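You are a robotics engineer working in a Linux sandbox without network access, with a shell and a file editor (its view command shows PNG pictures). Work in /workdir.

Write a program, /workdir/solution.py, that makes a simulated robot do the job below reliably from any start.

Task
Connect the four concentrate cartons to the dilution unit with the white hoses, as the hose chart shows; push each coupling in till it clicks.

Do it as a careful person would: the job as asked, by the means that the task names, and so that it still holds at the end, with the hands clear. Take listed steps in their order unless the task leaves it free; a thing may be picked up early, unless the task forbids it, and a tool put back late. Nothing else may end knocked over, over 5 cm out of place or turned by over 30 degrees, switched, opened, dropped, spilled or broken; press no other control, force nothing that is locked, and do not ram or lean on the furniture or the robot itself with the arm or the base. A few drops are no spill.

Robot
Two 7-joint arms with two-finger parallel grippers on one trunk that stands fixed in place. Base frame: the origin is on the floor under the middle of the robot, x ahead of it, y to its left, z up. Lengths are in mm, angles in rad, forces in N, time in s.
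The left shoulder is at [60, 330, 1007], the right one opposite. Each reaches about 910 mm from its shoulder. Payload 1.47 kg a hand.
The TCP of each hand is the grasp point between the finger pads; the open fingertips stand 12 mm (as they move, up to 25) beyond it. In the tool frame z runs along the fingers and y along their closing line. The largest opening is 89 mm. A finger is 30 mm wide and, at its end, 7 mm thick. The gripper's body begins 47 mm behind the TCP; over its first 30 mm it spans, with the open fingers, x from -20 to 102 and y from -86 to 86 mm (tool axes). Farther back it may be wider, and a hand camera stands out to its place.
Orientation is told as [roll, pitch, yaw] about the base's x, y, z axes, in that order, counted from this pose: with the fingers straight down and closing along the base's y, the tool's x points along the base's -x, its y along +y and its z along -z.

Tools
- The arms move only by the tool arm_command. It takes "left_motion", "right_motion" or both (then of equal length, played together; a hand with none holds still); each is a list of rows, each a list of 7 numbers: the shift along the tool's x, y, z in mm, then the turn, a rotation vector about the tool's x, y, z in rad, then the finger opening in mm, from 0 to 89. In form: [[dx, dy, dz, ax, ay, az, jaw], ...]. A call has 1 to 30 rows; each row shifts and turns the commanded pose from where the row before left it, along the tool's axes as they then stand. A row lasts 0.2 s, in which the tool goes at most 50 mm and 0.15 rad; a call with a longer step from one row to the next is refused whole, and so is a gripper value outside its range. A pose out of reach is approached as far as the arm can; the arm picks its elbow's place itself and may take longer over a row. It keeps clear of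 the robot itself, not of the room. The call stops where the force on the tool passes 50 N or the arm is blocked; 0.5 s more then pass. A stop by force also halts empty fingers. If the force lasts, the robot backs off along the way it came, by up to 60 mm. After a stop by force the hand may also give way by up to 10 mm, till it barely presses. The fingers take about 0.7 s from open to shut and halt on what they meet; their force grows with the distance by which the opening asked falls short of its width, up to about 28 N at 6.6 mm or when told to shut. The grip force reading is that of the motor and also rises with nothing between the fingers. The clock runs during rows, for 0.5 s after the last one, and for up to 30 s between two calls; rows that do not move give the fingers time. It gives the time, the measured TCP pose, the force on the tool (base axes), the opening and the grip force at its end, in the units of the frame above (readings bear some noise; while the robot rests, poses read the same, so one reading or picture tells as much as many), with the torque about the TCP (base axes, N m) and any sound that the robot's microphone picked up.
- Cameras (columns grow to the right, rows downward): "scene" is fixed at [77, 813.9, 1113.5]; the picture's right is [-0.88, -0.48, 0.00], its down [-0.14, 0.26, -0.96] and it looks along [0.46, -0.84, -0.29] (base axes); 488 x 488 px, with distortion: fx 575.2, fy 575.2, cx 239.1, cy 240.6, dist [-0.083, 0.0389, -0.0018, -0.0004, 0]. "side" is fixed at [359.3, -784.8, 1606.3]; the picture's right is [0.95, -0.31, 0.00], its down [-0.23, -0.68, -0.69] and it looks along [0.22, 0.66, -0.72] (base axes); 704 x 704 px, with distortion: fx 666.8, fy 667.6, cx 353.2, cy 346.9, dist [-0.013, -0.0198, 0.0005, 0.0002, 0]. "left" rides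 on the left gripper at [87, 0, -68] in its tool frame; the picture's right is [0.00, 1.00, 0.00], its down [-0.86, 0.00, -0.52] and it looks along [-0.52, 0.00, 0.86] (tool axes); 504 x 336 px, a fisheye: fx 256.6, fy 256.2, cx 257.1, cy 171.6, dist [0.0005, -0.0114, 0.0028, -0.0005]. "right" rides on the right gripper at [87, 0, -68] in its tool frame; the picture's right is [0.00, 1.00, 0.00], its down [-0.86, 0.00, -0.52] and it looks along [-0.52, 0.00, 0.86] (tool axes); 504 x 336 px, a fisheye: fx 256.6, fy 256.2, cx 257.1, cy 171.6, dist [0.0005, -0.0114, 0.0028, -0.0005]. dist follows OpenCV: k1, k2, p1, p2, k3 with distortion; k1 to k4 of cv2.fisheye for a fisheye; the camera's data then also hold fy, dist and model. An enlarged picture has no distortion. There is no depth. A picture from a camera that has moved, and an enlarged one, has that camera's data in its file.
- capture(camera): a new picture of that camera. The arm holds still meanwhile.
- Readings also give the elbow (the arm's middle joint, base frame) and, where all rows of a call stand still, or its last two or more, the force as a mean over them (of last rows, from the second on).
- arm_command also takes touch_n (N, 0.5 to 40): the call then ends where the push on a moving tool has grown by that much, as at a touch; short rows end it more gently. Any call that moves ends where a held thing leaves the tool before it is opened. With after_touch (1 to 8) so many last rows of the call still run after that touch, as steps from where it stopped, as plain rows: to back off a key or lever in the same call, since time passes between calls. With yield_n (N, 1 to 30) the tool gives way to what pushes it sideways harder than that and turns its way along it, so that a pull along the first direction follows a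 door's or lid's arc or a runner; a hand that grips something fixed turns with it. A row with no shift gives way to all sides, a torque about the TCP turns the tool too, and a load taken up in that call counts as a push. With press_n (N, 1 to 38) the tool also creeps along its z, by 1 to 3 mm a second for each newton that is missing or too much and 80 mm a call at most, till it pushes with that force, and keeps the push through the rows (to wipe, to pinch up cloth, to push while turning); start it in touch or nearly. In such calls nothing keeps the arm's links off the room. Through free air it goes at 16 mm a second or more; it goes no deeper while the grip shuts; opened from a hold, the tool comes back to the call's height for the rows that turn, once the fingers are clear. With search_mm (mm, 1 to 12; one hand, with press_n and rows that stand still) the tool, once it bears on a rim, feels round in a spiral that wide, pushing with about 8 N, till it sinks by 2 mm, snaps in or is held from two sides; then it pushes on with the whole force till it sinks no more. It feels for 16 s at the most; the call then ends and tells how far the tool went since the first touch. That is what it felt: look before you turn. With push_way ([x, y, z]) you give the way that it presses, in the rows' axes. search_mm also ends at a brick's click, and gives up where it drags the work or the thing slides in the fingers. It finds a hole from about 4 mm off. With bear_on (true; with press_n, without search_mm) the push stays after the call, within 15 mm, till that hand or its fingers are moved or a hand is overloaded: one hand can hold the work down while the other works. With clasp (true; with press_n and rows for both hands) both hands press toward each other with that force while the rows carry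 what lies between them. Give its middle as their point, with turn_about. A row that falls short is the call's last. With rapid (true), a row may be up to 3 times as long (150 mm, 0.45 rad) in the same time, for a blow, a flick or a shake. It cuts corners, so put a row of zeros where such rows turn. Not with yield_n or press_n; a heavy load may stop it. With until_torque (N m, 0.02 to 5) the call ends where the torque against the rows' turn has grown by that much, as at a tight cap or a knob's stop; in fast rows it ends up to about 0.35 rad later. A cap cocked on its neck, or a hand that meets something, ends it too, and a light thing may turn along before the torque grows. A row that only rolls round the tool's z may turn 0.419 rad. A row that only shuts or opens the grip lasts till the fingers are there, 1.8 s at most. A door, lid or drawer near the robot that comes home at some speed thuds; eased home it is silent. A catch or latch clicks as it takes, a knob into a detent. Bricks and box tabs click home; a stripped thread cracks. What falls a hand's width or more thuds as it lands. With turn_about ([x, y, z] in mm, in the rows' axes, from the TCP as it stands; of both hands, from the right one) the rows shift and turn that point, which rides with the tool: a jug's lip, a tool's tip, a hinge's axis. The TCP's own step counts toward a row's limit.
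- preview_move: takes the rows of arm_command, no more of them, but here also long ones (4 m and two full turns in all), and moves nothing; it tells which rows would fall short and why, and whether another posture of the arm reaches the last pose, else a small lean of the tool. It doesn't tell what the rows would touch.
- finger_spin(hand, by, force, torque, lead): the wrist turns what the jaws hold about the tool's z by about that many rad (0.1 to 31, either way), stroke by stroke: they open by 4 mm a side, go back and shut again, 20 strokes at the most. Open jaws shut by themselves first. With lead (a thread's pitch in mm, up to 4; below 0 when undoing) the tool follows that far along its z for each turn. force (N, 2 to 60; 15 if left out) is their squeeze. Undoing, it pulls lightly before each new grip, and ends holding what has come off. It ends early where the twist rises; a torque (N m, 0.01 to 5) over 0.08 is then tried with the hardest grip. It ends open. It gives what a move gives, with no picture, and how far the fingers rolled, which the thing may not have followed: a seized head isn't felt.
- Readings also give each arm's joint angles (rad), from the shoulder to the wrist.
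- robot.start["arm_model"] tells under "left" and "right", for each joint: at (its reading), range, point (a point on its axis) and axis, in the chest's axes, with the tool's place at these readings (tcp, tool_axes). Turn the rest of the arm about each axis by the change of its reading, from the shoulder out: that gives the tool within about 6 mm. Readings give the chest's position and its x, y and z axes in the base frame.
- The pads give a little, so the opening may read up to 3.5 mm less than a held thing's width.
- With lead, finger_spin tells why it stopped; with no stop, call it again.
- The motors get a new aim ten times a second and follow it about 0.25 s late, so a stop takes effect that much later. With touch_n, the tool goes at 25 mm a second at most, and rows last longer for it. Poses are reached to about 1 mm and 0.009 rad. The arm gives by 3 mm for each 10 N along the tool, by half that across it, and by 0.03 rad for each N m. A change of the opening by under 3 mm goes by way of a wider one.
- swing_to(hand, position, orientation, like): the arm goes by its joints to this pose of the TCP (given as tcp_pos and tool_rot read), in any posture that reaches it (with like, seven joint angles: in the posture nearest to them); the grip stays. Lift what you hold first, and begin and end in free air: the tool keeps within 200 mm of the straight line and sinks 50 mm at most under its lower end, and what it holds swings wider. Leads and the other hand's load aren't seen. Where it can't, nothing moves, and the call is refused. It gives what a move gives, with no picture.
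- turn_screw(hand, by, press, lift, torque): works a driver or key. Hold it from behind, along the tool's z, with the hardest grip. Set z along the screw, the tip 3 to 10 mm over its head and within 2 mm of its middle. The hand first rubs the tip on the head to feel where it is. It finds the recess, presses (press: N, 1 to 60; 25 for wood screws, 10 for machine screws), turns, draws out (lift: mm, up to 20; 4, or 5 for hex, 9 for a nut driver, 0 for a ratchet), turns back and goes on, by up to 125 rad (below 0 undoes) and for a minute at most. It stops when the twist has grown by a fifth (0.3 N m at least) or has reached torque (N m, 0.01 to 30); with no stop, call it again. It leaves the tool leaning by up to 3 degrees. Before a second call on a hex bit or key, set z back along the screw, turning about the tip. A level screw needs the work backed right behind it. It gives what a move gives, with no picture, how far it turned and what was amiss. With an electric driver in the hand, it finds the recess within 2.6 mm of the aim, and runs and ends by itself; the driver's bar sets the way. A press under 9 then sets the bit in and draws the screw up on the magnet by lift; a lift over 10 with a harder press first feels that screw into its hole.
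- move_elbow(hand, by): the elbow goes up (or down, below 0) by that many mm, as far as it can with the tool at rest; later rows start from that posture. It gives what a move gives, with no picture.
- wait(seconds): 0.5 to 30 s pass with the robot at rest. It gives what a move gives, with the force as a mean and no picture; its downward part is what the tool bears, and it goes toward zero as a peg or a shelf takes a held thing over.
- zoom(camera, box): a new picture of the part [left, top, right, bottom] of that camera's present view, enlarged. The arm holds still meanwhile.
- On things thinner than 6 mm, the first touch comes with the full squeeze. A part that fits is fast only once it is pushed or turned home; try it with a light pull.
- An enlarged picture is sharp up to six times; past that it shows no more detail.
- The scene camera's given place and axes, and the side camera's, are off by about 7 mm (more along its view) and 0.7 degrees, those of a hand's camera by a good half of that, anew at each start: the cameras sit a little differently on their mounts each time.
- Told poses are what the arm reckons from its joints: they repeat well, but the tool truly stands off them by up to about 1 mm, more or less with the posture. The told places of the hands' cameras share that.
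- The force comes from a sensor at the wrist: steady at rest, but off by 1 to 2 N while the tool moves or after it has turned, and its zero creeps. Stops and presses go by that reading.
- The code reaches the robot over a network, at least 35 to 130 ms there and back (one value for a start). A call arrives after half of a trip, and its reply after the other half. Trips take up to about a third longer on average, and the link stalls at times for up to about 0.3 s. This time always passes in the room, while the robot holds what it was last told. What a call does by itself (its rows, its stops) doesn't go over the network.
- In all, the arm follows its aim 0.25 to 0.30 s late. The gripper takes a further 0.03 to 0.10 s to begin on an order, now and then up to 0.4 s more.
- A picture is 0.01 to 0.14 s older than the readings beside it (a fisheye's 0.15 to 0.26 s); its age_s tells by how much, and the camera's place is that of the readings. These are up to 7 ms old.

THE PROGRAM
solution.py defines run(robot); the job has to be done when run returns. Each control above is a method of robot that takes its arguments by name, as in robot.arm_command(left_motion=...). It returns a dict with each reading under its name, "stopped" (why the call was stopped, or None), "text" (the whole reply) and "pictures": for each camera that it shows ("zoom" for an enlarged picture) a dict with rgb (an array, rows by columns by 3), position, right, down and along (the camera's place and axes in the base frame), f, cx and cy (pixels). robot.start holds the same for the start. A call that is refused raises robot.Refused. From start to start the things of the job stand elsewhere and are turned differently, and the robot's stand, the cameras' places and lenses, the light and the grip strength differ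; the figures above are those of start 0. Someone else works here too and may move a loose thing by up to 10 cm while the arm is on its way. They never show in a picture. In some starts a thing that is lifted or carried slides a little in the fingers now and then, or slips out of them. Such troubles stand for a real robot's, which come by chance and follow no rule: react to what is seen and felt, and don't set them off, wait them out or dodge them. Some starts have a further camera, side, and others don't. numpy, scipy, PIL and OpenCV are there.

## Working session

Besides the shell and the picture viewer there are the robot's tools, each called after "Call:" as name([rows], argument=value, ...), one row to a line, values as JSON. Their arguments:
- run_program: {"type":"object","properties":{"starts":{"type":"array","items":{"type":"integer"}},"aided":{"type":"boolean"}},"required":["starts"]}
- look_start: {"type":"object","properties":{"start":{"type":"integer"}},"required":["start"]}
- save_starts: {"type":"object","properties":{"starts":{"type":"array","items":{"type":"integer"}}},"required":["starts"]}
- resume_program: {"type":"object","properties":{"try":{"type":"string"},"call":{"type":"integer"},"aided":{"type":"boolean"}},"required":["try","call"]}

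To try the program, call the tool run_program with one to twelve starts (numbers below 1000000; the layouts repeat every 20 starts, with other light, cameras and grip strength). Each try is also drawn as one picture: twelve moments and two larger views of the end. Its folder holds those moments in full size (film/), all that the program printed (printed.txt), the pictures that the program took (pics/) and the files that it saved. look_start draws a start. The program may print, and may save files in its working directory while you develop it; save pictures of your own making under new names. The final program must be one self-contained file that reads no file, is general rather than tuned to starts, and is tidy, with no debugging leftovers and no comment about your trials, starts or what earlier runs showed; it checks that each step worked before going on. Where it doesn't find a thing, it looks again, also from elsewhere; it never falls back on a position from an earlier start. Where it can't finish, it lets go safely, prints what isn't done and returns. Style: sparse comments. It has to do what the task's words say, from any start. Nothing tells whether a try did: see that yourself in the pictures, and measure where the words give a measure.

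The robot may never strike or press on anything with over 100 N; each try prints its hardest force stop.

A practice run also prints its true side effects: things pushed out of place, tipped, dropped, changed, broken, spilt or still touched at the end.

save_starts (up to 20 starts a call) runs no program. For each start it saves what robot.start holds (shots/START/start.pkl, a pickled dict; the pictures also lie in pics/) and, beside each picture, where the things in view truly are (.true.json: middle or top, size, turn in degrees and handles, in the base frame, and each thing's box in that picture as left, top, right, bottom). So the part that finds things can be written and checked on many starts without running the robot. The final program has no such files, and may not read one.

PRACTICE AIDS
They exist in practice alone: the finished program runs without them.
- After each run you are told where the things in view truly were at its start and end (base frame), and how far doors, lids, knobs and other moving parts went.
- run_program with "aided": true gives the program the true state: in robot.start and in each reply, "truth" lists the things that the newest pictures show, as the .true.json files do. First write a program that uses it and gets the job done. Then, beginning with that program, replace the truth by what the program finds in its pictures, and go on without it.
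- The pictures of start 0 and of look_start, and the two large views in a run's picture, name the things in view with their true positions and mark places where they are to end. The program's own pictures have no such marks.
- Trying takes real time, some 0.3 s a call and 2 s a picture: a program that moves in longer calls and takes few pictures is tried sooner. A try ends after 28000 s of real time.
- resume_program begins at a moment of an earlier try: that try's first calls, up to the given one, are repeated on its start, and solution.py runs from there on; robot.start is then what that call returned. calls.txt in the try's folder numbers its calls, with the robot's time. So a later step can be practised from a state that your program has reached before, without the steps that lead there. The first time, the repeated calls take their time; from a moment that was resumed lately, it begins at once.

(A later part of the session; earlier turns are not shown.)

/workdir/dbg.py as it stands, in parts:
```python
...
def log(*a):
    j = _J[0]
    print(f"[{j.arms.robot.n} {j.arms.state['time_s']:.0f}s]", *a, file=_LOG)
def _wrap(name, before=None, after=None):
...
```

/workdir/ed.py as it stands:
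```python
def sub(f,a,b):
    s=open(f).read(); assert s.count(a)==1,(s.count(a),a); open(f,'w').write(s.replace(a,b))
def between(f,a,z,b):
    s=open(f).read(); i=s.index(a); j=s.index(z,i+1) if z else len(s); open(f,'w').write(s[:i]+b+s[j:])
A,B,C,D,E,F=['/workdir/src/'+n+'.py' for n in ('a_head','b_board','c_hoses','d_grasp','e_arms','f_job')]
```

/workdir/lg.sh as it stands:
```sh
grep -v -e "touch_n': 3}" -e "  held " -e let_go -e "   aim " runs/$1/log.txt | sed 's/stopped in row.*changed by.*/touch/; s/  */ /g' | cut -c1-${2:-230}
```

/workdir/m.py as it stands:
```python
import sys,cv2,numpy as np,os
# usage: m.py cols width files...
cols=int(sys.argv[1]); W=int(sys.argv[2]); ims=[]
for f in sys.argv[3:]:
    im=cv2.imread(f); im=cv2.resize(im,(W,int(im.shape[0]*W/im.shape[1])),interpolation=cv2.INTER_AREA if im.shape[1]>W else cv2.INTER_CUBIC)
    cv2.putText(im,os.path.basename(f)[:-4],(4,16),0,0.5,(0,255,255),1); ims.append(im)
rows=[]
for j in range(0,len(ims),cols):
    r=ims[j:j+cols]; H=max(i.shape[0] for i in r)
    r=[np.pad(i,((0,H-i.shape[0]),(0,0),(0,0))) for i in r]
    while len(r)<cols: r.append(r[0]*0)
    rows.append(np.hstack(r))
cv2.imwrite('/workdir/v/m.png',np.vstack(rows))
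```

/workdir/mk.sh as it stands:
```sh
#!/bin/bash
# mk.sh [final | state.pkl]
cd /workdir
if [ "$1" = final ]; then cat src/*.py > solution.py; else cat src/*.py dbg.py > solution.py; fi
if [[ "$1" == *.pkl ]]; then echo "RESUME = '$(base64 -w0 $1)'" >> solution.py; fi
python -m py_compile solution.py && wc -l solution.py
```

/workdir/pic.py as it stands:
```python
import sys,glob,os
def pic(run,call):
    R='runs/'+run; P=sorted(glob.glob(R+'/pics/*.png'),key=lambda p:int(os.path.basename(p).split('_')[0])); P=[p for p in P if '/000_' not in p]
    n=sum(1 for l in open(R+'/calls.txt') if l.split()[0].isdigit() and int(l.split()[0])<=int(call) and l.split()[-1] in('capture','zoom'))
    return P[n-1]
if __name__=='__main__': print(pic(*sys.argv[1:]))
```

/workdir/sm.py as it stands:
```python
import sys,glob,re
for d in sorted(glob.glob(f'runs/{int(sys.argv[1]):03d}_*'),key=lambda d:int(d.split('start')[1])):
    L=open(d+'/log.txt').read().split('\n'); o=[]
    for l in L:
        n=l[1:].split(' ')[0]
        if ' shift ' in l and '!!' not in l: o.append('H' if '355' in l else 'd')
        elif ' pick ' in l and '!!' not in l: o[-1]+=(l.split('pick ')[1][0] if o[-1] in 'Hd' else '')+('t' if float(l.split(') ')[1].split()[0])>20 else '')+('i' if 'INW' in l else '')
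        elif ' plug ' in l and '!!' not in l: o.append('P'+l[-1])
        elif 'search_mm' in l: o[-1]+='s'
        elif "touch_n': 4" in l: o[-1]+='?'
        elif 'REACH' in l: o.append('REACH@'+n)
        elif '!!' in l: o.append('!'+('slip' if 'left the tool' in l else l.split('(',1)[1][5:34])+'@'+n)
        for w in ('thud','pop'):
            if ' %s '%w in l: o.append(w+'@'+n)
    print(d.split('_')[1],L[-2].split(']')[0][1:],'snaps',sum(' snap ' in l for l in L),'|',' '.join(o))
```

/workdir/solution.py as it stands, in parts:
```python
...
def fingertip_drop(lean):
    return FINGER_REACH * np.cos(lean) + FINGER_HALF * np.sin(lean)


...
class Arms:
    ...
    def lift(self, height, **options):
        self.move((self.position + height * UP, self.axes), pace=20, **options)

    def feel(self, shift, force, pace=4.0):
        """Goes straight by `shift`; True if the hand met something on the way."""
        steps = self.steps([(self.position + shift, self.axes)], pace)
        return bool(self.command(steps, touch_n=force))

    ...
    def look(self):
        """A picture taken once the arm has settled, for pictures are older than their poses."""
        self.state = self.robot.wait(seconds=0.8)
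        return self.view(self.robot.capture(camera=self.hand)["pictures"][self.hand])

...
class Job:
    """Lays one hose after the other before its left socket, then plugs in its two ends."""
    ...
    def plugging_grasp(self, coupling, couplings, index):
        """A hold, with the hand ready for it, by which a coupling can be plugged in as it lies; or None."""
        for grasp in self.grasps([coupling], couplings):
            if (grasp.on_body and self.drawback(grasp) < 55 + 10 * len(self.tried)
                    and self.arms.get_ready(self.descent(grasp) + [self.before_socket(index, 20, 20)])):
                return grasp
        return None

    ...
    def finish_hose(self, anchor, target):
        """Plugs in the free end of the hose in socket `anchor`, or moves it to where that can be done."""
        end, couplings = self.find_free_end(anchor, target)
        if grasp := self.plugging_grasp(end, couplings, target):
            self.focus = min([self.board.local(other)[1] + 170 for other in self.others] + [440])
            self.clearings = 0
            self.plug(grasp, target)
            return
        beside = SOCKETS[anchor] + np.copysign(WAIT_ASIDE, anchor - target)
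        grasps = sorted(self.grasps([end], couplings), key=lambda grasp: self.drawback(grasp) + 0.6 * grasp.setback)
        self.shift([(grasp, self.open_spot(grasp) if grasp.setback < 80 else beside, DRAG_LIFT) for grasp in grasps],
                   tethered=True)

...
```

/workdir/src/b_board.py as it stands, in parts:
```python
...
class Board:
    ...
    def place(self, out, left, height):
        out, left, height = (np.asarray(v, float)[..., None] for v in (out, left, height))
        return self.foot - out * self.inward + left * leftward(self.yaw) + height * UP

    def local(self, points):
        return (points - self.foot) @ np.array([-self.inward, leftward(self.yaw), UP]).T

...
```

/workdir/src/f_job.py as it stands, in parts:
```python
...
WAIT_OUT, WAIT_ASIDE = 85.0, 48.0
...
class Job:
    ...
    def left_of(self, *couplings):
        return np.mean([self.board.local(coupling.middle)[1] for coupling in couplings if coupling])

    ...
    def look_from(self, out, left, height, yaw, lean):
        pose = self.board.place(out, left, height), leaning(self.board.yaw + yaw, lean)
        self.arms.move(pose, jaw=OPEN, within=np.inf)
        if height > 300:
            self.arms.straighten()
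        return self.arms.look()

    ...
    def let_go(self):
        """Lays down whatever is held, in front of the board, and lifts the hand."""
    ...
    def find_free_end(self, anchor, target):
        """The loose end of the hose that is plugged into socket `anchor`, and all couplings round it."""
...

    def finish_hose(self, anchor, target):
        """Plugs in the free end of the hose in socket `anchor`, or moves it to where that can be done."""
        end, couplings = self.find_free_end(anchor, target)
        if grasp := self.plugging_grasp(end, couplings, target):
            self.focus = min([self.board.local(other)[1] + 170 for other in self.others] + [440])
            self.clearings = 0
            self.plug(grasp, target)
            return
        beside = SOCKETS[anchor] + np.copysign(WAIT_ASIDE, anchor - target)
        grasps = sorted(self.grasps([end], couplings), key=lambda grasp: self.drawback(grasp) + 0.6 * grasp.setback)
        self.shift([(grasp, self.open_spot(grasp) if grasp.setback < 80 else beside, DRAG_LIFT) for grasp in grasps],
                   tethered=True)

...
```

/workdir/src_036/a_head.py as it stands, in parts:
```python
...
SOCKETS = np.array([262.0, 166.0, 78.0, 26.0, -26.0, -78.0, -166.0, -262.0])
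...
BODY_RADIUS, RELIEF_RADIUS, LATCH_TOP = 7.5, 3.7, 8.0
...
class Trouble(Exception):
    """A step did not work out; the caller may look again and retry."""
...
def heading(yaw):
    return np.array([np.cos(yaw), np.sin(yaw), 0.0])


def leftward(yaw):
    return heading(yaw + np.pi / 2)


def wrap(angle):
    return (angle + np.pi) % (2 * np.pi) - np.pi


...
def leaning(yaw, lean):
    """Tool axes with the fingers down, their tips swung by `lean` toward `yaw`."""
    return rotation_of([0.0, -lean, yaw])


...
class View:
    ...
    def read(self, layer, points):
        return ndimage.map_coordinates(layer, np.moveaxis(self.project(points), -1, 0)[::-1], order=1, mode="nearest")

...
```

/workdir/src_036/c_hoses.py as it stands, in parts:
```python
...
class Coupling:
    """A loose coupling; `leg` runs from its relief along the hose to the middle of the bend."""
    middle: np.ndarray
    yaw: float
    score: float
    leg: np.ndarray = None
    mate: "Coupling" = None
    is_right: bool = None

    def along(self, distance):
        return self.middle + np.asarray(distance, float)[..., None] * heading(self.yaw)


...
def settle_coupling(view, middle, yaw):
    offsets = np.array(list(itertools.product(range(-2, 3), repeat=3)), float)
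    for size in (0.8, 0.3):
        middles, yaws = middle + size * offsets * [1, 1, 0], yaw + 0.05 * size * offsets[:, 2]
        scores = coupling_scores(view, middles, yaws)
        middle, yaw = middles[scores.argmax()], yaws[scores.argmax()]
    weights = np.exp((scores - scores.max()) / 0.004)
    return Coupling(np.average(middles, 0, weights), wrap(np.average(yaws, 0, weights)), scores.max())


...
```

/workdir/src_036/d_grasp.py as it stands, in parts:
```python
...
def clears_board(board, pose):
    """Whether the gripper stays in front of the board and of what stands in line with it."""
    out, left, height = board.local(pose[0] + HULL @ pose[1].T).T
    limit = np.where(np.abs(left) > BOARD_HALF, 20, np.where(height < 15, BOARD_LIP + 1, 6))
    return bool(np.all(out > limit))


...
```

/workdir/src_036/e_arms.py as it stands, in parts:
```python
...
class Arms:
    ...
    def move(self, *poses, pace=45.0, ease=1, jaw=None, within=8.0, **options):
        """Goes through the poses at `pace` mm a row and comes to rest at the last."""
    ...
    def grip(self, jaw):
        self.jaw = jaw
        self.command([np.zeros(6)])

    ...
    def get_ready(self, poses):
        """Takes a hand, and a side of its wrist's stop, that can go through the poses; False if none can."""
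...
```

```bash
cd /workdir && cat > t.py <<'EOF'
from ed import *
sub(C, '''    """A loose coupling; `leg` runs from its relief along the hose to the middle of the bend."""
    middle: np.ndarray
    yaw: float
    score: float
''', '''    """A loose coupling as seen from `eye`; `leg` runs from its relief along the hose to the middle of the bend."""
    middle: np.ndarray
    yaw: float
    score: float
    eye: np.ndarray
''')
sub(C, "wrap(np.average(yaws, 0, weights)), scores.max())", "wrap(np.average(yaws, 0, weights)), scores.max(), view.position)")
sub(F, '''    def finish_hose(self, anchor, target):
        """Plugs in the free end of the hose in socket `anchor`, or moves it to where that can be done."""
        end, couplings = self.find_free_end(anchor, target)
''', '''    def triangulate(self, end):
        """Where on its line of sight a coupling's middle is, as a picture from another side shows."""
        left, sight = self.left_of(end), end.eye - end.middle
        view = self.look_from(110, left - np.copysign(120, sight @ leftward(self.board.yaw)), 200, 0, 0)
        line = end.middle + np.arange(-50, 110)[:, None] * sight / sight[2]
        hits = view.read(view.orange, line) > 0.4
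        if hits.sum() < 5:
            raise Trouble("the hose is not where it was")
        return np.median(line[hits], axis=0)

    def take_down(self, middle, yaw, left):
        """Lifts a coupling off the plugged hoses that hold it in the air, and lays it down at `left`."""
        arms, board, lean = self.arms, self.board, 0.35
        for share in (0.9, 0.6, 0.3, 0):
            axes = leaning(board.yaw + share * wrap(yaw - board.yaw), lean)
            hold = middle + 3 * heading(yaw) - 12 * axes[:, 2], axes
            above = np.r_[hold[0][:2], board.table + 115], axes
            away = board.place(WAIT_OUT + 15, left, 115), leaning(board.yaw, lean)
            if clears_board(board, hold) and arms.get_ready([above, hold, away]):
                break
        else:
            raise Trouble("no hand can take hold of the coupling")
        arms.move(above, jaw=38, within=1.5)
        with suppress(Trouble):
            arms.move(hold, pace=4, touch_n=5)
        arms.grip(0)
        if abs(arms.width - 2 * BODY_RADIUS) > 4:
            arms.grip(38)
            raise Trouble("the fingers did not close on the part alone")
        arms.move(above, away, pace=4, touch_n=5)
        self.let_go()

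    def finish_hose(self, anchor, target):
        """Plugs in the free end of the hose in socket `anchor`, or moves it to where that can be done."""
        end, couplings = self.find_free_end(anchor, target)
        beside = SOCKETS[anchor] + np.copysign(WAIT_ASIDE, anchor - target)
        taken = SOCKETS[list(self.plugged)]
        crosses = np.any((taken - SOCKETS[anchor]) * (taken - self.left_of(end)) < 0)
        if crosses and (middle := self.triangulate(end))[2] > end.middle[2] + 12:
            self.take_down(middle, end.yaw, beside)
            return
''')
sub(F, '''        beside = SOCKETS[anchor] + np.copysign(WAIT_ASIDE, anchor - target)
        grasps = sorted''', '''        grasps = sorted''')
open('dbg.py','a').write("_wrap('triangulate', None, lambda s, r, e: log('  triangulate', s.board.local(r))); _wrap('take_down', lambda s, *a: log('  take_down'))\n")
EOF
python t.py && ./mk.sh runs/039_start104/state_110.pkl && grep -n "738" runs/039_start104/calls.txt | head -3
```

```text
1428 solution.py
738:738 1125.4 s swing_to
```

Call:
resume_program(try="039_start104", call=428)

```text
start 104: the program ran to its end; ended at 822 s after 51 calls; force stops 0; side effects: none; picture: runs/040_start104/film.png
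truly, at the start (base frame, mm): white suction hose middle [582.0, 350.0, 734.0]; orange hose coupling middle [678.0, 299.0, 737.0], turned -106.0 degrees; orange hose coupling middle [668.0, 262.0, 737.0], turned -106.0 degrees; white suction hose middle [421.0, 309.0, 734.0]; orange hose coupling middle [533.0, 355.0, 737.0], turned -80.0 degrees; orange hose coupling middle [543.0, 318.0, 737.0], turned -76.0 degrees; white suction hose middle [356.0, 241.0, 731.0]; orange hose coupling middle [473.0, 232.0, 738.0], turned 90.0 degrees; orange hose coupling middle [469.0, 209.0, 739.0], turned 70.0 degrees; white suction hose middle [455.0, 174.0, 734.0]; orange hose coupling middle [574.0, 197.0, 737.0], turned -88.0 degrees; orange hose coupling middle [575.0, 158.0, 737.0], turned -88.0 degrees; sponge middle [690.0, 370.0, 746.0]; blue spray button middle [670.0, 200.0, 837.0], slid to -0.0 (shut 0.0, open 5.0); blue spray head middle [670.0, 200.0, 805.0], turned 0.0 degrees; blue-topped spray bottle middle [670.0, 200.0, 776.0], turned 0.0 degrees
truly, at the end (base frame, mm): white suction hose middle [541.0, -101.0, 765.0]; orange hose coupling middle [646.0, -185.0, 786.0], turned 88.0 degrees; orange hose coupling middle [645.0, 5.0, 785.0], turned 92.0 degrees; white suction hose middle [543.0, -16.0, 773.0]; orange hose coupling middle [647.0, 101.0, 786.0], turned -89.0 degrees; orange hose coupling middle [646.0, -134.0, 786.0], turned -91.0 degrees; white suction hose middle [547.0, -204.0, 765.0]; orange hose coupling middle [645.0, -325.0, 786.0], turned 88.0 degrees; orange hose coupling middle [646.0, -83.0, 785.0], turned 92.0 degrees; white suction hose middle [536.0, -330.0, 761.0]; orange hose coupling middle [645.0, -238.0, 786.0], turned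 -89.0 degrees; orange hose coupling middle [644.0, -421.0, 786.0], turned -92.0 degrees; white spray button middle [662.0, -605.0, 839.0], slid to -0.0 (shut 0.0, open 5.0); white spray head middle [662.0, -605.0, 807.0], turned 70.0 degrees
truly, parts that move: blue spray button slides from 0 (shut) to 5 (open) mm: -0 at the start, -0 to -0 on the way, -0 at the end; dip tube of the blue head turns from -32 (shut) to 32 (open) degrees: -0.1 at the start, -0.1 to -0.1 on the way, -0.1 at the end; white spray button slides from 0 (shut) to 5 (open) mm: -0 at the start, -0 to -0 on the way, -0 at the end
plugged 8
```

```bash
cd /workdir && cut -c1-170 runs/040_start104/log.txt | head -50
```

```text
[1 739s] STEP (0, 3) [0, 1, 2, 4, 5, 6, 7]
[6 743s]   survey r 242 (42,23,-52° 0.78 ?)
[9 748s]   triangulate [65.2 44.1 53.5]
[9 748s]   take_down
[12 752s]     cmd r {'touch_n': 5} [65.7 43.8 64.7] F [0.0, -0.1, 0.0] w 37.7  None
[13 756s]     shut 14.8
[14 756s]     cmd r {'touch_n': 5} [ 79.7 110.4 114.2] F [-0.2, 0.1, -0.1] w 14.8  None
[15 763s]     cmd r {'touch_n': 5} [100.3 214.  114.5] F [0.2, -0.4, 0.0] w 14.5  None
[15 769s]   let_go [100.3 214.  114.5] 14.5
[17 771s]     cmd r {'touch_n': 3} [100.7 213.9  29.2] F [0.1, -0.1, 0.1] w 14.5  None
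[20 776s] STEP (0, 3) [0, 1, 2, 4, 5, 6, 7]
[25 780s]   survey r 242 (44,176,-31° 0.89 ?)
[26 780s]   plug 3
[26 780s]   pick r (44,176,-31° 0.89 ?) 13.0 [6.5 6.5] ss14 
[29 785s]     aim [-0.9 -1.8  0. ] 2.2
[31 786s]     cmd r {'touch_n': 6} [ 60.7 183.3  49.5] F [0.3, 1.3, -0.1] w 27.5  None
[32 788s]     cmd r {'touch_n': 6} [ 60.6 183.2  31. ] F [-0.4, 0.1, 0.5] w 27.5  None
[33 790s]     cmd r {'touch_n': 6} [ 60.7 183.4  27.1] F [-2.1, -1.2, 5.0] w 28.1  None
[35 794s]     shut 15.1
[35 794s]     held 15.1 [ 60.6 183.4  27.2]
[38 798s]     ring 1.9
[38 798s]     pitch 0.06
[39 801s]     touching [41.7 27.9 75.7]
[40 801s]     cmd r {'touch_n': 5} [36.8 28.1 75.6] F [-0.2, -0.4, 0.0] w 15.1  stopped in row 7 (right hand): the force on the tool changed by as muc
[41 803s]     cmd r {'press_n': 26, 'search_mm': 7} [19.5 27.1 76.4] F [0.8, -0.3, -1.8] w 14.8 snap stopped in row 6 (right hand): it sank and bears again, or is held fr
[49 818s]   check [0, 1, 2, 3, 4, 5, 6, 7]
[49 818s]   let_go [ 129.7 -169.   261.2] 88.4
[51 822s] END [0, 1, 2, 3, 4, 5, 6, 7]
```

```bash
cd /workdir && ./mk.sh && cat > drop2.py <<'EOF'
_left = set()
_ph = Job.push_home
def _ph2(s, index, touching):
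    if index not in _left and index in (7, 6, 4, 3):
        _left.add(index); log('  DROP'); s.arms.grip(40); s.arms.look(); s.arms.grip(0)
    return _ph(s, index, touching)
Job.push_home = _ph2
EOF
cat drop2.py >> solution.py
```

```text
1427 solution.py
```

Call:
run_program(starts=[101,102,105])

```text
start 101: the program ran to its end; ended at 837 s after 531 calls; force stops 6, the hardest at 58 N; side effects: mixer blue tipped; picture: runs/041_start101/film.png
truly, at the start (base frame, mm): white suction hose middle [427.0, 356.0, 733.0]; orange hose coupling middle [542.0, 316.0, 737.0], turned -118.0 degrees; orange hose coupling middle [524.0, 282.0, 738.0], turned -118.0 degrees; white suction hose middle [576.0, 181.0, 734.0]; orange hose coupling middle [697.0, 184.0, 737.0], turned -98.0 degrees; orange hose coupling middle [692.0, 145.0, 737.0], turned -98.0 degrees; white suction hose middle [395.0, 151.0, 735.0]; orange hose coupling middle [517.0, 141.0, 737.0], turned -104.0 degrees; orange hose coupling middle [503.0, 92.0, 738.0], turned -109.0 degrees; white suction hose middle [475.0, 95.0, 734.0]; orange hose coupling middle [595.0, 71.0, 737.0], turned -110.0 degrees; orange hose coupling middle [581.0, 34.0, 737.0], turned -111.0 degrees; blue spray button middle [670.0, 100.0, 837.0], slid to -0.0 (shut 0.0, open 5.0); blue spray head middle [670.0, 100.0, 805.0], turned 0.0 degrees; yellow concentrate carton middle [700.0, -94.0, 813.0], turned -90.0 degrees; blue-topped spray bottle middle [670.0, 100.0, 776.0], turned 0.0 degrees
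truly, at the end (base frame, mm): white suction hose middle [427.0, 356.0, 733.0]; orange hose coupling middle [542.0, 316.0, 737.0], turned -118.0 degrees; orange hose coupling middle [524.0, 282.0, 738.0], turned -118.0 degrees; white suction hose middle [576.0, 181.0, 734.0]; orange hose coupling middle [697.0, 184.0, 737.0], turned -98.0 degrees; orange hose coupling middle [692.0, 145.0, 737.0], turned -98.0 degrees; white suction hose middle [487.0, -104.0, 748.0]; orange hose coupling middle [602.0, -146.0, 786.0], turned -115.0 degrees; orange hose coupling middle [573.0, -178.0, 738.0], turned -107.0 degrees; white suction hose middle [427.0, -361.0, 763.0]; orange hose coupling middle [490.0, -532.0, 773.0], turned -147.0 degrees; orange hose coupling middle [533.0, -287.0, 785.0], turned 66.0 degrees; blue concentrate carton middle [508.0, -595.0, 772.0], turned 41.0 degrees; green concentrate carton middle [646.0, -416.0, 813.0], turned -96.0 degrees
truly, parts that move: blue spray button slides from 0 (shut) to 5 (open) mm: -0 at the start, -0 to -0 on the way, -0 at the end; white spray button slides from 0 (shut) to 5 (open) mm: -0 at the start, -0 to -0 on the way, -0 at the end; dip tube of the white head turns from -32 (shut) to 32 (open) degrees: -0.1 at the start, -0.1 to -0.1 on the way, -0.1 at the end; dip tube of the blue head turns from -32 (shut) to 32 (open) degrees: -0.1 at the start, -0.1 to -0.1 on the way, -0.1 at the end
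Not connected: inlet A and carton 3
Not connected: carton 2 and inlet C
Not connected: carton 1 and inlet B
plugged 3

start 102: the program ran to its end; ended at 717 s after 483 calls; force stops 6, the hardest at 87 N; side effects: none; picture: runs/041_start102/film.png
truly, at the start (base frame, mm): white suction hose middle [386.0, 329.0, 734.0]; orange hose coupling middle [501.0, 368.0, 737.0], turned -80.0 degrees; orange hose coupling middle [508.0, 329.0, 737.0], turned -80.0 degrees; white suction hose middle [425.0, 269.0, 734.0]; orange hose coupling middle [544.0, 292.0, 737.0], turned -88.0 degrees; orange hose coupling middle [546.0, 253.0, 737.0], turned -88.0 degrees; white suction hose middle [353.0, 221.0, 735.0]; orange hose coupling middle [469.0, 229.0, 740.0], turned 102.0 degrees; orange hose coupling middle [470.0, 208.0, 738.0], turned 75.0 degrees; white suction hose middle [429.0, 118.0, 734.0]; orange hose coupling middle [549.0, 134.0, 737.0], turned -91.0 degrees; orange hose coupling middle [547.0, 95.0, 737.0], turned -90.0 degrees; yellow concentrate carton middle [644.0, -71.0, 813.0], turned -92.0 degrees; blue spray button middle [620.0, 150.0, 837.0], slid to -0.0 (shut 0.0, open 5.0); red concentrate carton middle [647.0, 25.0, 813.0], turned -92.0 degrees; blue spray head middle [620.0, 150.0, 805.0], turned 0.0 degrees
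truly, at the end (base frame, mm): white suction hose middle [386.0, 329.0, 734.0]; orange hose coupling middle [501.0, 368.0, 737.0], turned -80.0 degrees; orange hose coupling middle [508.0, 329.0, 737.0], turned -80.0 degrees; white suction hose middle [425.0, 269.0, 734.0]; orange hose coupling middle [544.0, 292.0, 737.0], turned -88.0 degrees; orange hose coupling middle [545.0, 253.0, 738.0], turned -88.0 degrees; white suction hose middle [425.0, -87.0, 753.0]; orange hose coupling middle [468.0, -205.0, 739.0], turned 44.0 degrees; orange hose coupling middle [554.0, -120.0, 785.0], turned 68.0 degrees; white suction hose middle [388.0, -349.0, 765.0]; orange hose coupling middle [489.0, -264.0, 783.0], turned -107.0 degrees; orange hose coupling middle [495.0, -472.0, 786.0], turned -102.0 degrees; blue concentrate carton middle [553.0, -483.0, 813.0], turned -100.0 degrees; green concentrate carton middle [577.0, -390.0, 813.0], turned -99.0 degrees; white spray button middle [612.0, -655.0, 839.0], slid to -0.0 (shut 0.0, open 5.0); white spray head middle [612.0, -655.0, 807.0], turned 70.0 degrees
truly, parts that move: blue spray button slides from 0 (shut) to 5 (open) mm: -0 at the start, -0 to -0 on the way, -0 at the end; white spray button slides from 0 (shut) to 5 (open) mm: -0 at the start, -0 to -0 on the way, -0 at the end; dip tube of the white head turns from -32 (shut) to 32 (open) degrees: -0.1 at the start, -0.1 to -0.1 on the way, -0.1 at the end; dip tube of the blue head turns from -32 (shut) to 32 (open) degrees: -0.1 at the start, -0.1 to -0.1 on the way, -0.1 at the end
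Not connected: inlet A and carton 3
Not connected: carton 2 and inlet C
Not connected: carton 1 and inlet B
plugged 3

start 105: the program ran to its end; ended at 972 s after 581 calls; force stops 0; side effects: mixer unit tipped; mixer blue tipped; mixer unit was pushed out of place; picture: runs/041_start105/film.png
truly, at the start (base frame, mm): white suction hose middle [520.0, 278.0, 734.0]; orange hose coupling middle [641.0, 274.0, 737.0], turned -101.0 degrees; orange hose coupling middle [634.0, 236.0, 737.0], turned -101.0 degrees; white suction hose middle [520.0, 159.0, 738.0]; orange hose coupling middle [634.0, 196.0, 738.0], turned -79.0 degrees; orange hose coupling middle [635.0, 188.0, 753.0], turned -68.0 degrees; white suction hose middle [593.0, 154.0, 734.0]; orange hose coupling middle [717.0, 153.0, 737.0], turned -99.0 degrees; orange hose coupling middle [704.0, 113.0, 737.0], turned -96.0 degrees; white suction hose middle [493.0, 29.0, 734.0]; orange hose coupling middle [614.0, 42.0, 737.0], turned -93.0 degrees; orange hose coupling middle [612.0, 3.0, 737.0], turned -93.0 degrees
truly, at the end (base frame, mm): white suction hose middle [520.0, 278.0, 734.0]; orange hose coupling middle [641.0, 274.0, 737.0], turned -101.0 degrees; orange hose coupling middle [634.0, 236.0, 737.0], turned -101.0 degrees; white suction hose middle [517.0, 174.0, 748.0]; orange hose coupling middle [630.0, 211.0, 738.0], turned -80.0 degrees; orange hose coupling middle [635.0, 193.0, 739.0], turned -60.0 degrees; white suction hose middle [616.0, -100.0, 857.0]; orange hose coupling middle [550.0, -158.0, 744.0], turned -49.0 degrees; orange hose coupling middle [681.0, -211.0, 852.0], turned 43.0 degrees; white suction hose middle [468.0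, -316.0, 837.0]; orange hose coupling middle [565.0, -316.0, 845.0], turned -137.0 degrees; orange hose coupling middle [501.0, -459.0, 768.0], turned 20.0 degrees; blue concentrate carton middle [497.0, -524.0, 768.0], turned 176.0 degrees
truly, parts that move: blue spray button slides from 0 (shut) to 5 (open) mm: -0 at the start, -0 to -0 on the way, -0 at the end; dip tube of the blue head turns from -32 (shut) to 32 (open) degrees: -0.1 at the start, -0.1 to -0.1 on the way, -0.1 at the end; dip tube of the white head turns from -32 (shut) to 32 (open) degrees: -0.1 at the start, -0.1 to -0.1 on the way, -0.1 at the end; white spray button slides from 0 (shut) to 5 (open) mm: -0 at the start, -0 to -0 on the way, -0 at the end
Not connected: inlet A and carton 3
Not connected: carton 2 and inlet C
Not connected: carton 1 and inlet B
plugged 3
```

```bash
cd /workdir && python sm.py 041 | cut -c1-700; grep -E "calib|triang|take_down" runs/041*/log.txt | cut -c1-170
```

```text
start101 531 837s snaps 3 | Hlt drt P5i thud@101 !slip@101 P5i P7 !slip@148 P7 !coupling did not click')@174 !coupling has dropped from its@181 P7 drt !fingers did not close on the @228 drt P2i P6 !coupling did not click')@305 !coupling has dropped from its@311 drt !fingers did not close on the @332 drt thud@360 dr !ped in row 9 (right hand): th@367 drt !ped in row 2 (right hand): th@378 dr !ped in row 7 (right hand): th@386 drt !hose is not where it was')@395 drt !hose is not where it was')@405 drt !hose is not where it was')@416 drt !hose is not where it was')@426 drt !hose is not where it was')@437 drt !ped in row 7 (right hand): th@446 drt !hose is not where it was')@456 drt !hose is not
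start102 483 717s snaps 3 | dr P5is P7 !coupling did not click')@112 !coupling has dropped from its@118 P7 Hlt drt P2ss P6 !coupling did not click')@240 !coupling has dropped from its@248 drt !fingers did not close on the @269 drt drt !ped in row 4 (right hand): th@308 drt !ped in row 5 (right hand): th@319 dr !hose is not where it was')@329 drt !hose is not where it was')@339 P6 !ped in row 2 (right hand): th@348 drt !fingers did not close on the @365 drt !hose is not where it was')@377 drt !hose is not where it was')@388 drt !ped in row 5 (right hand): th@399 P6 !ped in row 9 (right hand): th@407 P6 !ped in row 9 (right hand): th@414 P6 !hose is not where it was')@423 drt !hose is not wher
start105 581 972s snaps 3 | REACH@34 dr P5is P7i !coupling did not click')@117 !coupling has dropped from its@123 drti P7is Hlt Hrt P2is P6 !coupling did not click')@269 !coupling has dropped from its@275 P6ss? !coupling did not click')@306 !coupling has dropped from its@313 drt thud@339 !fingers did not close on the @352 !fingers did not close on the @367 !fingers did not close on the @382 !fingers did not close on the @397 !fingers did not close on the @412 !fingers did not close on the @427 !fingers did not close on the @442 !fingers did not close on the @457 !fingers did not close on the @472 !fingers did not close on the @487 !fingers did not close on the @502 !fingers did not close on 
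runs/041_start101/log.txt:[23 37s] calib [ 654.6 -260.3  730.1] -0.005 [ 0.1 -4.4 -2.4 -4.9  0.2  0.9]
runs/041_start101/log.txt:[41 61s] calib [ 654.  -260.2  730. ] -0.004 [ 1.9  7.7 13.9 -5.5 -0.8 -2.3]
runs/041_start101/log.txt:[321 537s]   triangulate [  40.5 -155.    13. ]
runs/041_start101/log.txt:[343 568s]   triangulate [  41.1 -155.3   16. ]
runs/041_start102/log.txt:[22 29s] calib [ 593.8 -235.7  730.8] -0.034 [ 0.9 -2.6  4.9 -4.  -1.2 -0.8]
runs/041_start102/log.txt:[40 51s] calib [ 593.5 -235.7  730.8] -0.034 [ 3.6  3.7 -0.6 -7.7  4.7  9.2]
runs/041_start102/log.txt:[258 413s]   triangulate [  43.5 -156.7   11.5]
runs/041_start102/log.txt:[280 441s]   triangulate [  47.3 -158.    14.5]
runs/041_start105/log.txt:[23 34s] calib [ 704.9 -309.9  730. ] 0.0 [ 1.7 -1.7  6.3 -1.4 -1.6  2.1]
runs/041_start105/log.txt:[40 56s] calib [ 704.3 -310.2  730.2] -0.001 [-1.  -2.5 -7.5  1.7  5.5 -4.4]
runs/041_start105/log.txt:[285 499s]   triangulate [  48.1 -162.2    9.5]
runs/041_start105/log.txt:[323 579s]   triangulate [  20.8 -150.3   17. ]
runs/041_start105/log.txt:[347 621s]   triangulate [ 205.9 -140.8   48. ]
runs/041_start105/log.txt:[347 621s]   take_down
runs/041_start105/log.txt:[352 629s]   !! take_down Trouble('the fingers did not close on the part alone')
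runs/041_start105/log.txt:[362 642s]   triangulate [ 204.8 -141.6   49.5]
runs/041_start105/log.txt:[362 642s]   take_down
runs/041_start105/log.txt:[367 650s]   !! take_down Trouble('the fingers did not close on the part alone')
runs/041_start105/log.txt:[377 666s]   triangulate [ 205.9 -139.    46.5]
runs/041_start105/log.txt:[377 666s]   take_down
runs/041_start105/log.txt:[382 674s]   !! take_down Trouble('the fingers did not close on the part alone')
runs/041_start105/log.txt:[392 689s]   triangulate [ 205.5 -140.8   48. ]
runs/041_start105/log.txt:[392 689s]   take_down
runs/041_start105/log.txt:[397 696s]   !! take_down Trouble('the fingers did not close on the part alone')
runs/041_start105/log.txt:[407 709s]   triangulate [ 205.1 -142.    49. ]
runs/041_start105/log.txt:[407 709s]   take_down
runs/041_start105/log.txt:[412 717s]   !! take_down Trouble('the fingers did not close on the part alone')
runs/041_start105/log.txt:[422 731s]   triangulate [ 205.9 -139.8   46. ]
runs/041_start105/log.txt:[422 731s]   take_down
runs/041_start105/log.txt:[427 739s]   !! take_down Trouble('the fingers did not close on the part alone')
runs/041_start105/log.txt:[437 755s]   triangulate [ 206.  -141.4   48. ]
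runs/041_start105/log.txt:[437 755s]   take_down
runs/041_start105/log.txt:[442 763s]   !! take_down Trouble('the fingers did not close on the part alone')
runs/041_start105/log.txt:[452 775s]   triangulate [ 204.8 -142.4   49. ]
runs/041_start105/log.txt:[452 775s]   take_down
runs/041_start105/log.txt:[457 783s]   !! take_down Trouble('the fingers did not close on the part alone')
runs/041_start105/log.txt:[467 798s]   triangulate [ 205.9 -140.1   46. ]
runs/041_start105/log.txt:[467 798s]   take_down
runs/041_start105/log.txt:[472 806s]   !! take_down Trouble('the fingers did not close on the part alone')
runs/041_start105/log.txt:[482 822s]   triangulate [ 205.4 -141.3   47.5]
runs/041_start105/log.txt:[482 822s]   take_down
runs/041_start105/log.txt:[487 831s]   !! take_down Trouble('the fingers did not close on the part alone')
runs/041_start105/log.txt:[497 844s]   triangulate [ 204.5 -142.1   49.5]
runs/041_start105/log.txt:[497 844s]   take_down
runs/041_start105/log.txt:[502 851s]   !! take_down Trouble('the fingers did not close on the part alone')
runs/041_start105/log.txt:[512 866s]   triangulate [ 205.7 -139.8   46.5]
runs/041_start105/log.txt:[512 866s]   take_down
runs/041_start105/log.txt:[517 873s]   !! take_down Trouble('the fingers did not close on the part alone')
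runs/041_start105/log.txt:[527 888s]   triangulate [ 205.1 -141.6   48. ]
runs/041_start105/log.txt:[527 888s]   take_down
runs/041_start105/log.txt:[532 896s]   !! take_down Trouble('the fingers did not close on the part alone')
runs/041_start105/log.txt:[542 908s]   triangulate [ 204.5 -142.1   49. ]
runs/041_start105/log.txt:[542 908s]   take_down
runs/041_start105/log.txt:[547 915s]   !! take_down Trouble('the fingers did not close on the part alone')
runs/041_start105/log.txt:[557 932s]   triangulate [ 205.5 -139.7   46.5]
runs/041_start105/log.txt:[557 932s]   take_down
runs/041_start105/log.txt:[562 940s]   !! take_down Trouble('the fingers did not close on the part alone')
runs/041_start105/log.txt:[572 956s]   triangulate [ 205.3 -141.7   48. ]
runs/041_start105/log.txt:[572 956s]   take_down
runs/041_start105/log.txt:[577 964s]   !! take_down Trouble('the fingers did not close on the part alone')
```

```bash
cd /workdir && (awk -F'[][ ]' '$2>=313 && $2<=362' runs/041_start101/log.txt; echo; awk -F'[][ ]' '$2>=250 && $2<=300' runs/041_start102/log.txt | grep -v STEP | tail -n +10; echo; awk -F'[][ ]' '$2>=277 && $2<=340' runs/041_start105/log.txt) | grep -v -E "STEP|aim|shut|ring" | sed "s/{'touch_n': /t/; s/stopped in row.*/STOP/" | cut -c1-110; python m.py 3 500 $(python pic.py 041_start101 318) $(python pic.py 041_start101 347) $(python pic.py 041_start102 255) $(python pic.py 041_start102 284) $(python pic.py 041_start105 298) $(python pic.py 041_start105 320)
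```

```text
[318 530s]   survey r 58 (38,-157,-41° 0.67 ?)
[321 537s]   triangulate [  40.5 -155.    13. ]
[321 537s]   shift [(-127, 14.0)]
[322 537s]   pick r (38,-157,-41° 0.67 ?) 45.5 [6.5 6.5] ss0 
[327 542s]     cmd r t3} [  72.7 -127.4   29. ] F [0.1, 0.2, -0.2] w 18.9  None
[328 544s]     cmd r t3} [  72.5 -127.1   25. ] F [-0.2, -0.1, 0.5] w 18.9  STOP
[332 552s]   !! pick Trouble('the fingers did not close on the part alone')
[332 552s]   let_go [  73.6 -127.9   47.6] 18.9
[340 562s]   survey r 58 (36,-161,-40° 0.58 ?)
[343 568s]   triangulate [  41.1 -155.3   16. ]
[343 568s]   shift [(-131, 14.0)]
[344 568s]   pick r (36,-161,-40° 0.58 ?) 65.5 [6.5 6.5] ss2 
[349 574s]     cmd r t6} [  84.1 -116.4   46.9] F [0.0, -0.1, 0.0] w 18.9  None
[350 575s]     cmd r t6} [  84.4 -116.2   28. ] F [0.1, 0.3, -0.1] w 18.9  None
[351 577s]     cmd r t6} [  84.3 -116.1   25.1] F [0.0, -0.5, 0.7] w 18.9  STOP
[353 582s]     held 4.1 [  84.3 -116.    25.1]
[354 582s]     cmd r t5} [ 149.8 -123.1   38.7] F [0.3, -1.3, 1.8] w 4.1  None
[355 588s]     cmd r t5} [ 130.8 -130.6   38.8] F [0.0, 0.0, -0.1] w 4.1  None
[355 591s]   let_go [ 130.8 -130.6   38.8] 4.1
[356 591s]     cmd r t3} [ 130.2 -130.5   30. ] F [0.6, 0.3, -0.1] w 4.1  None
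[360 596s]     cmd r {} [231.5 127.9 380.8] F [0.2, -0.2, -0.3] w 88.8 thud None

[269 427s]   let_go [  74.6 -126.5   46.8] 18.7
[277 436s]   survey r 58 (43,-163,-48° 0.74 ?)
[280 441s]   triangulate [  47.3 -158.    14.5]
[280 441s]   shift [(-131, 14.0)]
[281 441s]   pick r (43,-163,-48° 0.74 ?) 65.5 [6.5 6.5] ss6 
[287 447s]     cmd r t6} [  86.6 -114.    47.3] F [0.0, 0.0, 0.2] w 18.3  None
[288 449s]     cmd r t6} [  86.9 -113.6   28.4] F [-0.1, 0.0, 0.0] w 18.3  None
[289 451s]     cmd r t6} [  86.5 -113.3   24. ] F [-0.2, -0.1, 2.5] w 18.3  None
[291 455s]     held 4.3 [  86.6 -113.3   23.5]
[292 455s]     cmd r t5} [ 150.2 -125.9   38.8] F [0.2, -0.2, 0.0] w 4.3  None
[293 461s]     cmd r t5} [ 130.8 -131.    38.8] F [0.3, 0.1, -0.4] w 4.3  None
[293 464s]   let_go [ 130.8 -131.    38.8] 4.3
[294 464s]     cmd r t3} [ 130.8 -131.3   29.4] F [0.3, -0.1, -0.3] w 4.3  None

[282 494s]   survey r 58 (47,-163,-48° 0.79 ?)
[285 499s]   triangulate [  48.1 -162.2    9.5]
[286 499s]   plug 6
[286 499s]   pick r (47,-163,-48° 0.79 ?) 8.0 [6.5 6.5] ss0 
[293 506s]     cmd r t3} [  55.1 -155.5   30.5] F [0.0, 0.0, -0.1] w 29.6  None
[294 508s]     cmd r t3} [  55.3 -156.    27.3] F [-0.1, -0.8, 0.9] w 29.6  STOP
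[296 512s]     held 14.8 [  55.4 -155.8   28.5]
[299 516s]     pitch 0.33
[301 519s]     touching [  35.1 -165.6   71.3]
[302 519s]     cmd r t5} [  34.2 -166.    72. ] F [0.5, 0.1, 2.1] w 14.8  STOP
[303 521s]     cmd r {'press_n': 26, 'search_mm': 7} [  20.6 -168.2   84.1] F [-2.4, 0.3, 2.0] w 14.8  STOP
[304 534s]     cmd r {'press_n': 26, 'search_mm': 11} [  20.4 -170.8   84.5] F [-11.4, -3.3, 7.2] w 14.8  None
[305 551s]     cmd r t4} [  20.8 -170.8   84.6] F [-1.2, 0.2, 0.7] w 14.8  STOP
[306 553s]   !! push_home Trouble('the coupling did not click')
[306 553s]   let_go [  20.8 -170.9   84.7] 27.6
[307 554s]   reseat 6
[309 556s]     cmd r t8} [  29.1 -165.9   71.3] F [-0.1, -0.6, 0.0] w 35.6  None
[310 559s]     cmd r t8} [  29.1 -165.8   73. ] F [-0.1, 0.0, 0.1] w 35.6  None
[311 560s]     cmd r t8} [  28.2 -166.7   71.9] F [-0.1, 0.0, 0.1] w 35.6  None
[313 563s]   !! reseat Trouble('the coupling has dropped from its socket')
[313 563s]   let_go [  28.4 -166.8   71.7] 27.9
[320 572s]   survey r 58 (15,-155,-36° 0.81 ?)
[323 579s]   triangulate [  20.8 -150.3   17. ]
[323 579s]   shift [(-126, 14.0)]
[324 579s]   pick r (15,-155,-36° 0.81 ?) 65.5 [6.5 6.5] ss0 
[329 584s]     cmd r t3} [  69.6 -117.    28.1] F [-0.1, 0.2, 0.3] w 18.5  None
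[330 586s]     cmd r t3} [  69.9 -117.2   25.2] F [-0.1, -0.1, 0.3] w 18.5  STOP
[332 590s]     held 4.0 [  69.8 -117.2   25.2]
[333 590s]     cmd r t5} [ 144.5 -117.7   39.5] F [1.0, -0.2, -0.4] w 4.0  None
[334 597s]     cmd r t5} [ 130.7 -125.3   39.7] F [-0.1, -0.2, -0.3] w 4.0  None
[334 600s]   let_go [ 130.7 -125.3   39.7] 4.0
[335 600s]     cmd r t3} [ 131.1 -124.4   29.4] F [0.6, 0.4, 0.3] w 4.0  None
[339 605s]     cmd r {} [205.7  57.8 421.5] F [0.3, 0.2, 0.3] w 88.8 thud None
```

View /workdir/v/m.png

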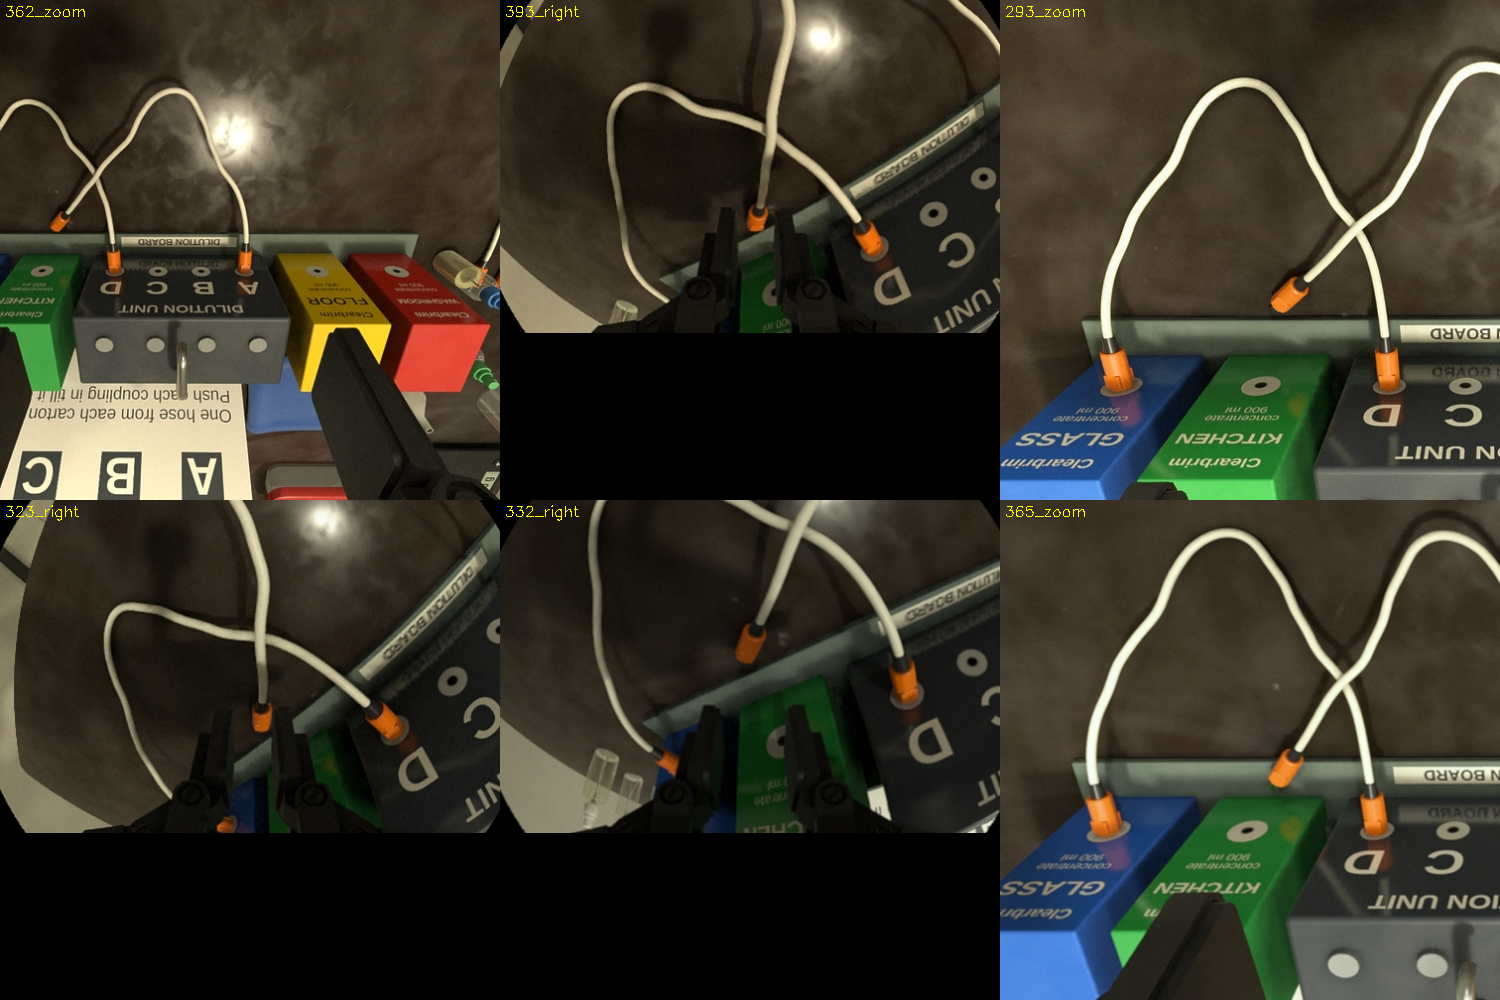

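```bash
cd /workdir && cat > t.py <<'EOF'
from ed import *
between(F, '    def take_down(self', '        if grasp := self.plugging_grasp(end, couplings, target):', '''    def lift_back(self, middle, yaw, left):
        """Lifts a coupling back over the plugged hoses on which its own hose rests, and lays it down at `left`."""
        arms, board, lean = self.arms, self.board, 0.5
        away = board.place(WAIT_OUT + 15, left, 115), leaning(board.yaw, lean)
        for setback, share in itertools.product((8, 15), (0.9, 0.6, 0.3)):
            axes = leaning(board.yaw + share * wrap(yaw - board.yaw), lean)
            out, along, height = board.local(middle - setback * heading(yaw))
            above, hold = [(board.place(out, along, z), axes) for z in (115, max(height - 14, 1) + fingertip_drop(lean))]
            if clears_board(board, above) and arms.get_ready([above, hold, away]):
                break
        else:
            raise Trouble("no hand can take hold of the coupling")
        arms.move(above, jaw=38, within=1.5)
        if arms.feel(hold[0] - arms.position, 4):
            arms.lift(1.5)
        arms.grip(0)
        if abs(arms.width - 2 * BODY_RADIUS) > 4:
            arms.grip(38)
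            raise Trouble("the fingers did not close on the coupling alone")
        arms.move(above, away, pace=4, touch_n=5)
        self.let_go()

    def finish_hose(self, anchor, target):
        """Plugs in the free end of the hose in socket `anchor`, or moves it to where that can be done."""
        end, couplings = self.find_free_end(anchor, target)
        beside = SOCKETS[anchor] + np.copysign(WAIT_ASIDE, anchor - target)
        taken, left = SOCKETS[list(self.plugged)], self.left_of(end)
        crossed = taken[(taken - SOCKETS[anchor]) * (taken - left) < 0]
        if len(crossed):
            middle = self.triangulate(end)
            if np.abs(crossed - left).max() > 25 or middle[2] > end.middle[2] + 12:
                self.lift_back(middle, end.yaw, beside)
                return
''')
sub('dbg.py', "_wrap('take_down', lambda s, *a: log('  take_down'))", "_wrap('lift_back', lambda s, *a: log('  lift_back'))")
EOF
python t.py && ./mk.sh runs/041_start105/state_315.pkl && sed 's/(7, 6, 4, 3)/(4, 3)/' drop2.py >> solution.py; ls runs/041_start101/state_31* runs/041_start102/state_25*
```

```text
1430 solution.py
runs/041_start101/state_312.pklbase64: runs/041_start105/state_315.pkl: No such file or directory
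ls: cannot access 'runs/041_start102/state_25*': No such file or directory
```

Call:
resume_program(try="041_start105", call=315)

```text
start 105: the program ran to its end; ended at 3242 s after 1531 calls; force stops 4, the hardest at 63 N; side effects: mixer unit tipped; mixer unit was pushed out of place; picture: runs/042_start105/film.png
truly, at the start (base frame, mm): white suction hose middle [520.0, 278.0, 734.0]; orange hose coupling middle [641.0, 274.0, 737.0], turned -101.0 degrees; orange hose coupling middle [634.0, 236.0, 737.0], turned -101.0 degrees; white suction hose middle [520.0, 159.0, 738.0]; orange hose coupling middle [634.0, 196.0, 738.0], turned -79.0 degrees; orange hose coupling middle [635.0, 188.0, 753.0], turned -68.0 degrees; white suction hose middle [593.0, 154.0, 734.0]; orange hose coupling middle [717.0, 153.0, 737.0], turned -99.0 degrees; orange hose coupling middle [704.0, 113.0, 737.0], turned -96.0 degrees; white suction hose middle [493.0, 29.0, 734.0]; orange hose coupling middle [614.0, 42.0, 737.0], turned -93.0 degrees; orange hose coupling middle [612.0, 3.0, 737.0], turned -93.0 degrees
truly, at the end (base frame, mm): white suction hose middle [520.0, 278.0, 734.0]; orange hose coupling middle [641.0, 274.0, 737.0], turned -101.0 degrees; orange hose coupling middle [634.0, 236.0, 737.0], turned -101.0 degrees; white suction hose middle [516.0, -391.0, 737.0]; orange hose coupling middle [628.0, -434.0, 738.0], turned 87.0 degrees; orange hose coupling middle [638.0, -391.0, 738.0], turned 80.0 degrees; white suction hose middle [477.0, -221.0, 800.0]; orange hose coupling middle [490.0, -97.0, 740.0], turned -40.0 degrees; orange hose coupling middle [585.0, -264.0, 843.0], turned 148.0 degrees; white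 suction hose middle [619.0, -474.0, 827.0]; orange hose coupling middle [712.0, -356.0, 852.0], turned -40.0 degrees; orange hose coupling middle [703.0, -572.0, 786.0], turned -91.0 degrees
truly, parts that move: blue spray button slides from 0 (shut) to 5 (open) mm: -0 at the start, -0 to -0 on the way, -0 at the end; dip tube of the white head turns from -32 (shut) to 32 (open) degrees: -0.1 at the start, -0.1 to -0.1 on the way, -0.1 at the end; white spray button slides from 0 (shut) to 5 (open) mm: -0 at the start, -0 to -0 on the way, -0 at the end; dip tube of the blue head turns from -32 (shut) to 32 (open) degrees: -0.1 at the start, -0.1 to -0.1 on the way, -0.1 at the end
Not connected: inlet D and carton 4
Not connected: inlet A and carton 3
Not connected: carton 2 and inlet C
Not connected: carton 1 and inlet B
plugged 0
```

```bash
cd /workdir && python sm.py 042 | cut -c1-500; grep -A7 "triang" runs/042_start105/log.txt | sed "s/{'touch_n': /t/; s/stopped in row.*/STOP/" | cut -c1-110 | head -50
```

```text
start105 1531 3242s snaps 0 | REACH@34 dlt REACH@62 dri Hrti !fingers did not close on the @108 P5iss? !coupling did not click')@140ss !coupling did not click')@148s !coupling did not click')@158ss !coupling did not click')@169s !coupling did not click')@180s !coupling did not click')@188s !coupling did not click')@198s !coupling did not click')@207s !coupling did not click')@215s !coupling did not click')@223s !coupling did not click')@233 !coupling did not click')@240s !coupling did not click'
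```

```bash
cd /workdir; ls runs/041_start105/state_3[01]* runs/041_start102/state_24*; ./mk.sh runs/041_start105/state_314.pkl && sed 's/(7, 6, 4, 3)/(4, 3)/' drop2.py >> solution.py
```

```text
runs/041_start102/state_249.pkl
runs/041_start105/state_314.pkl
1430 solution.py
```

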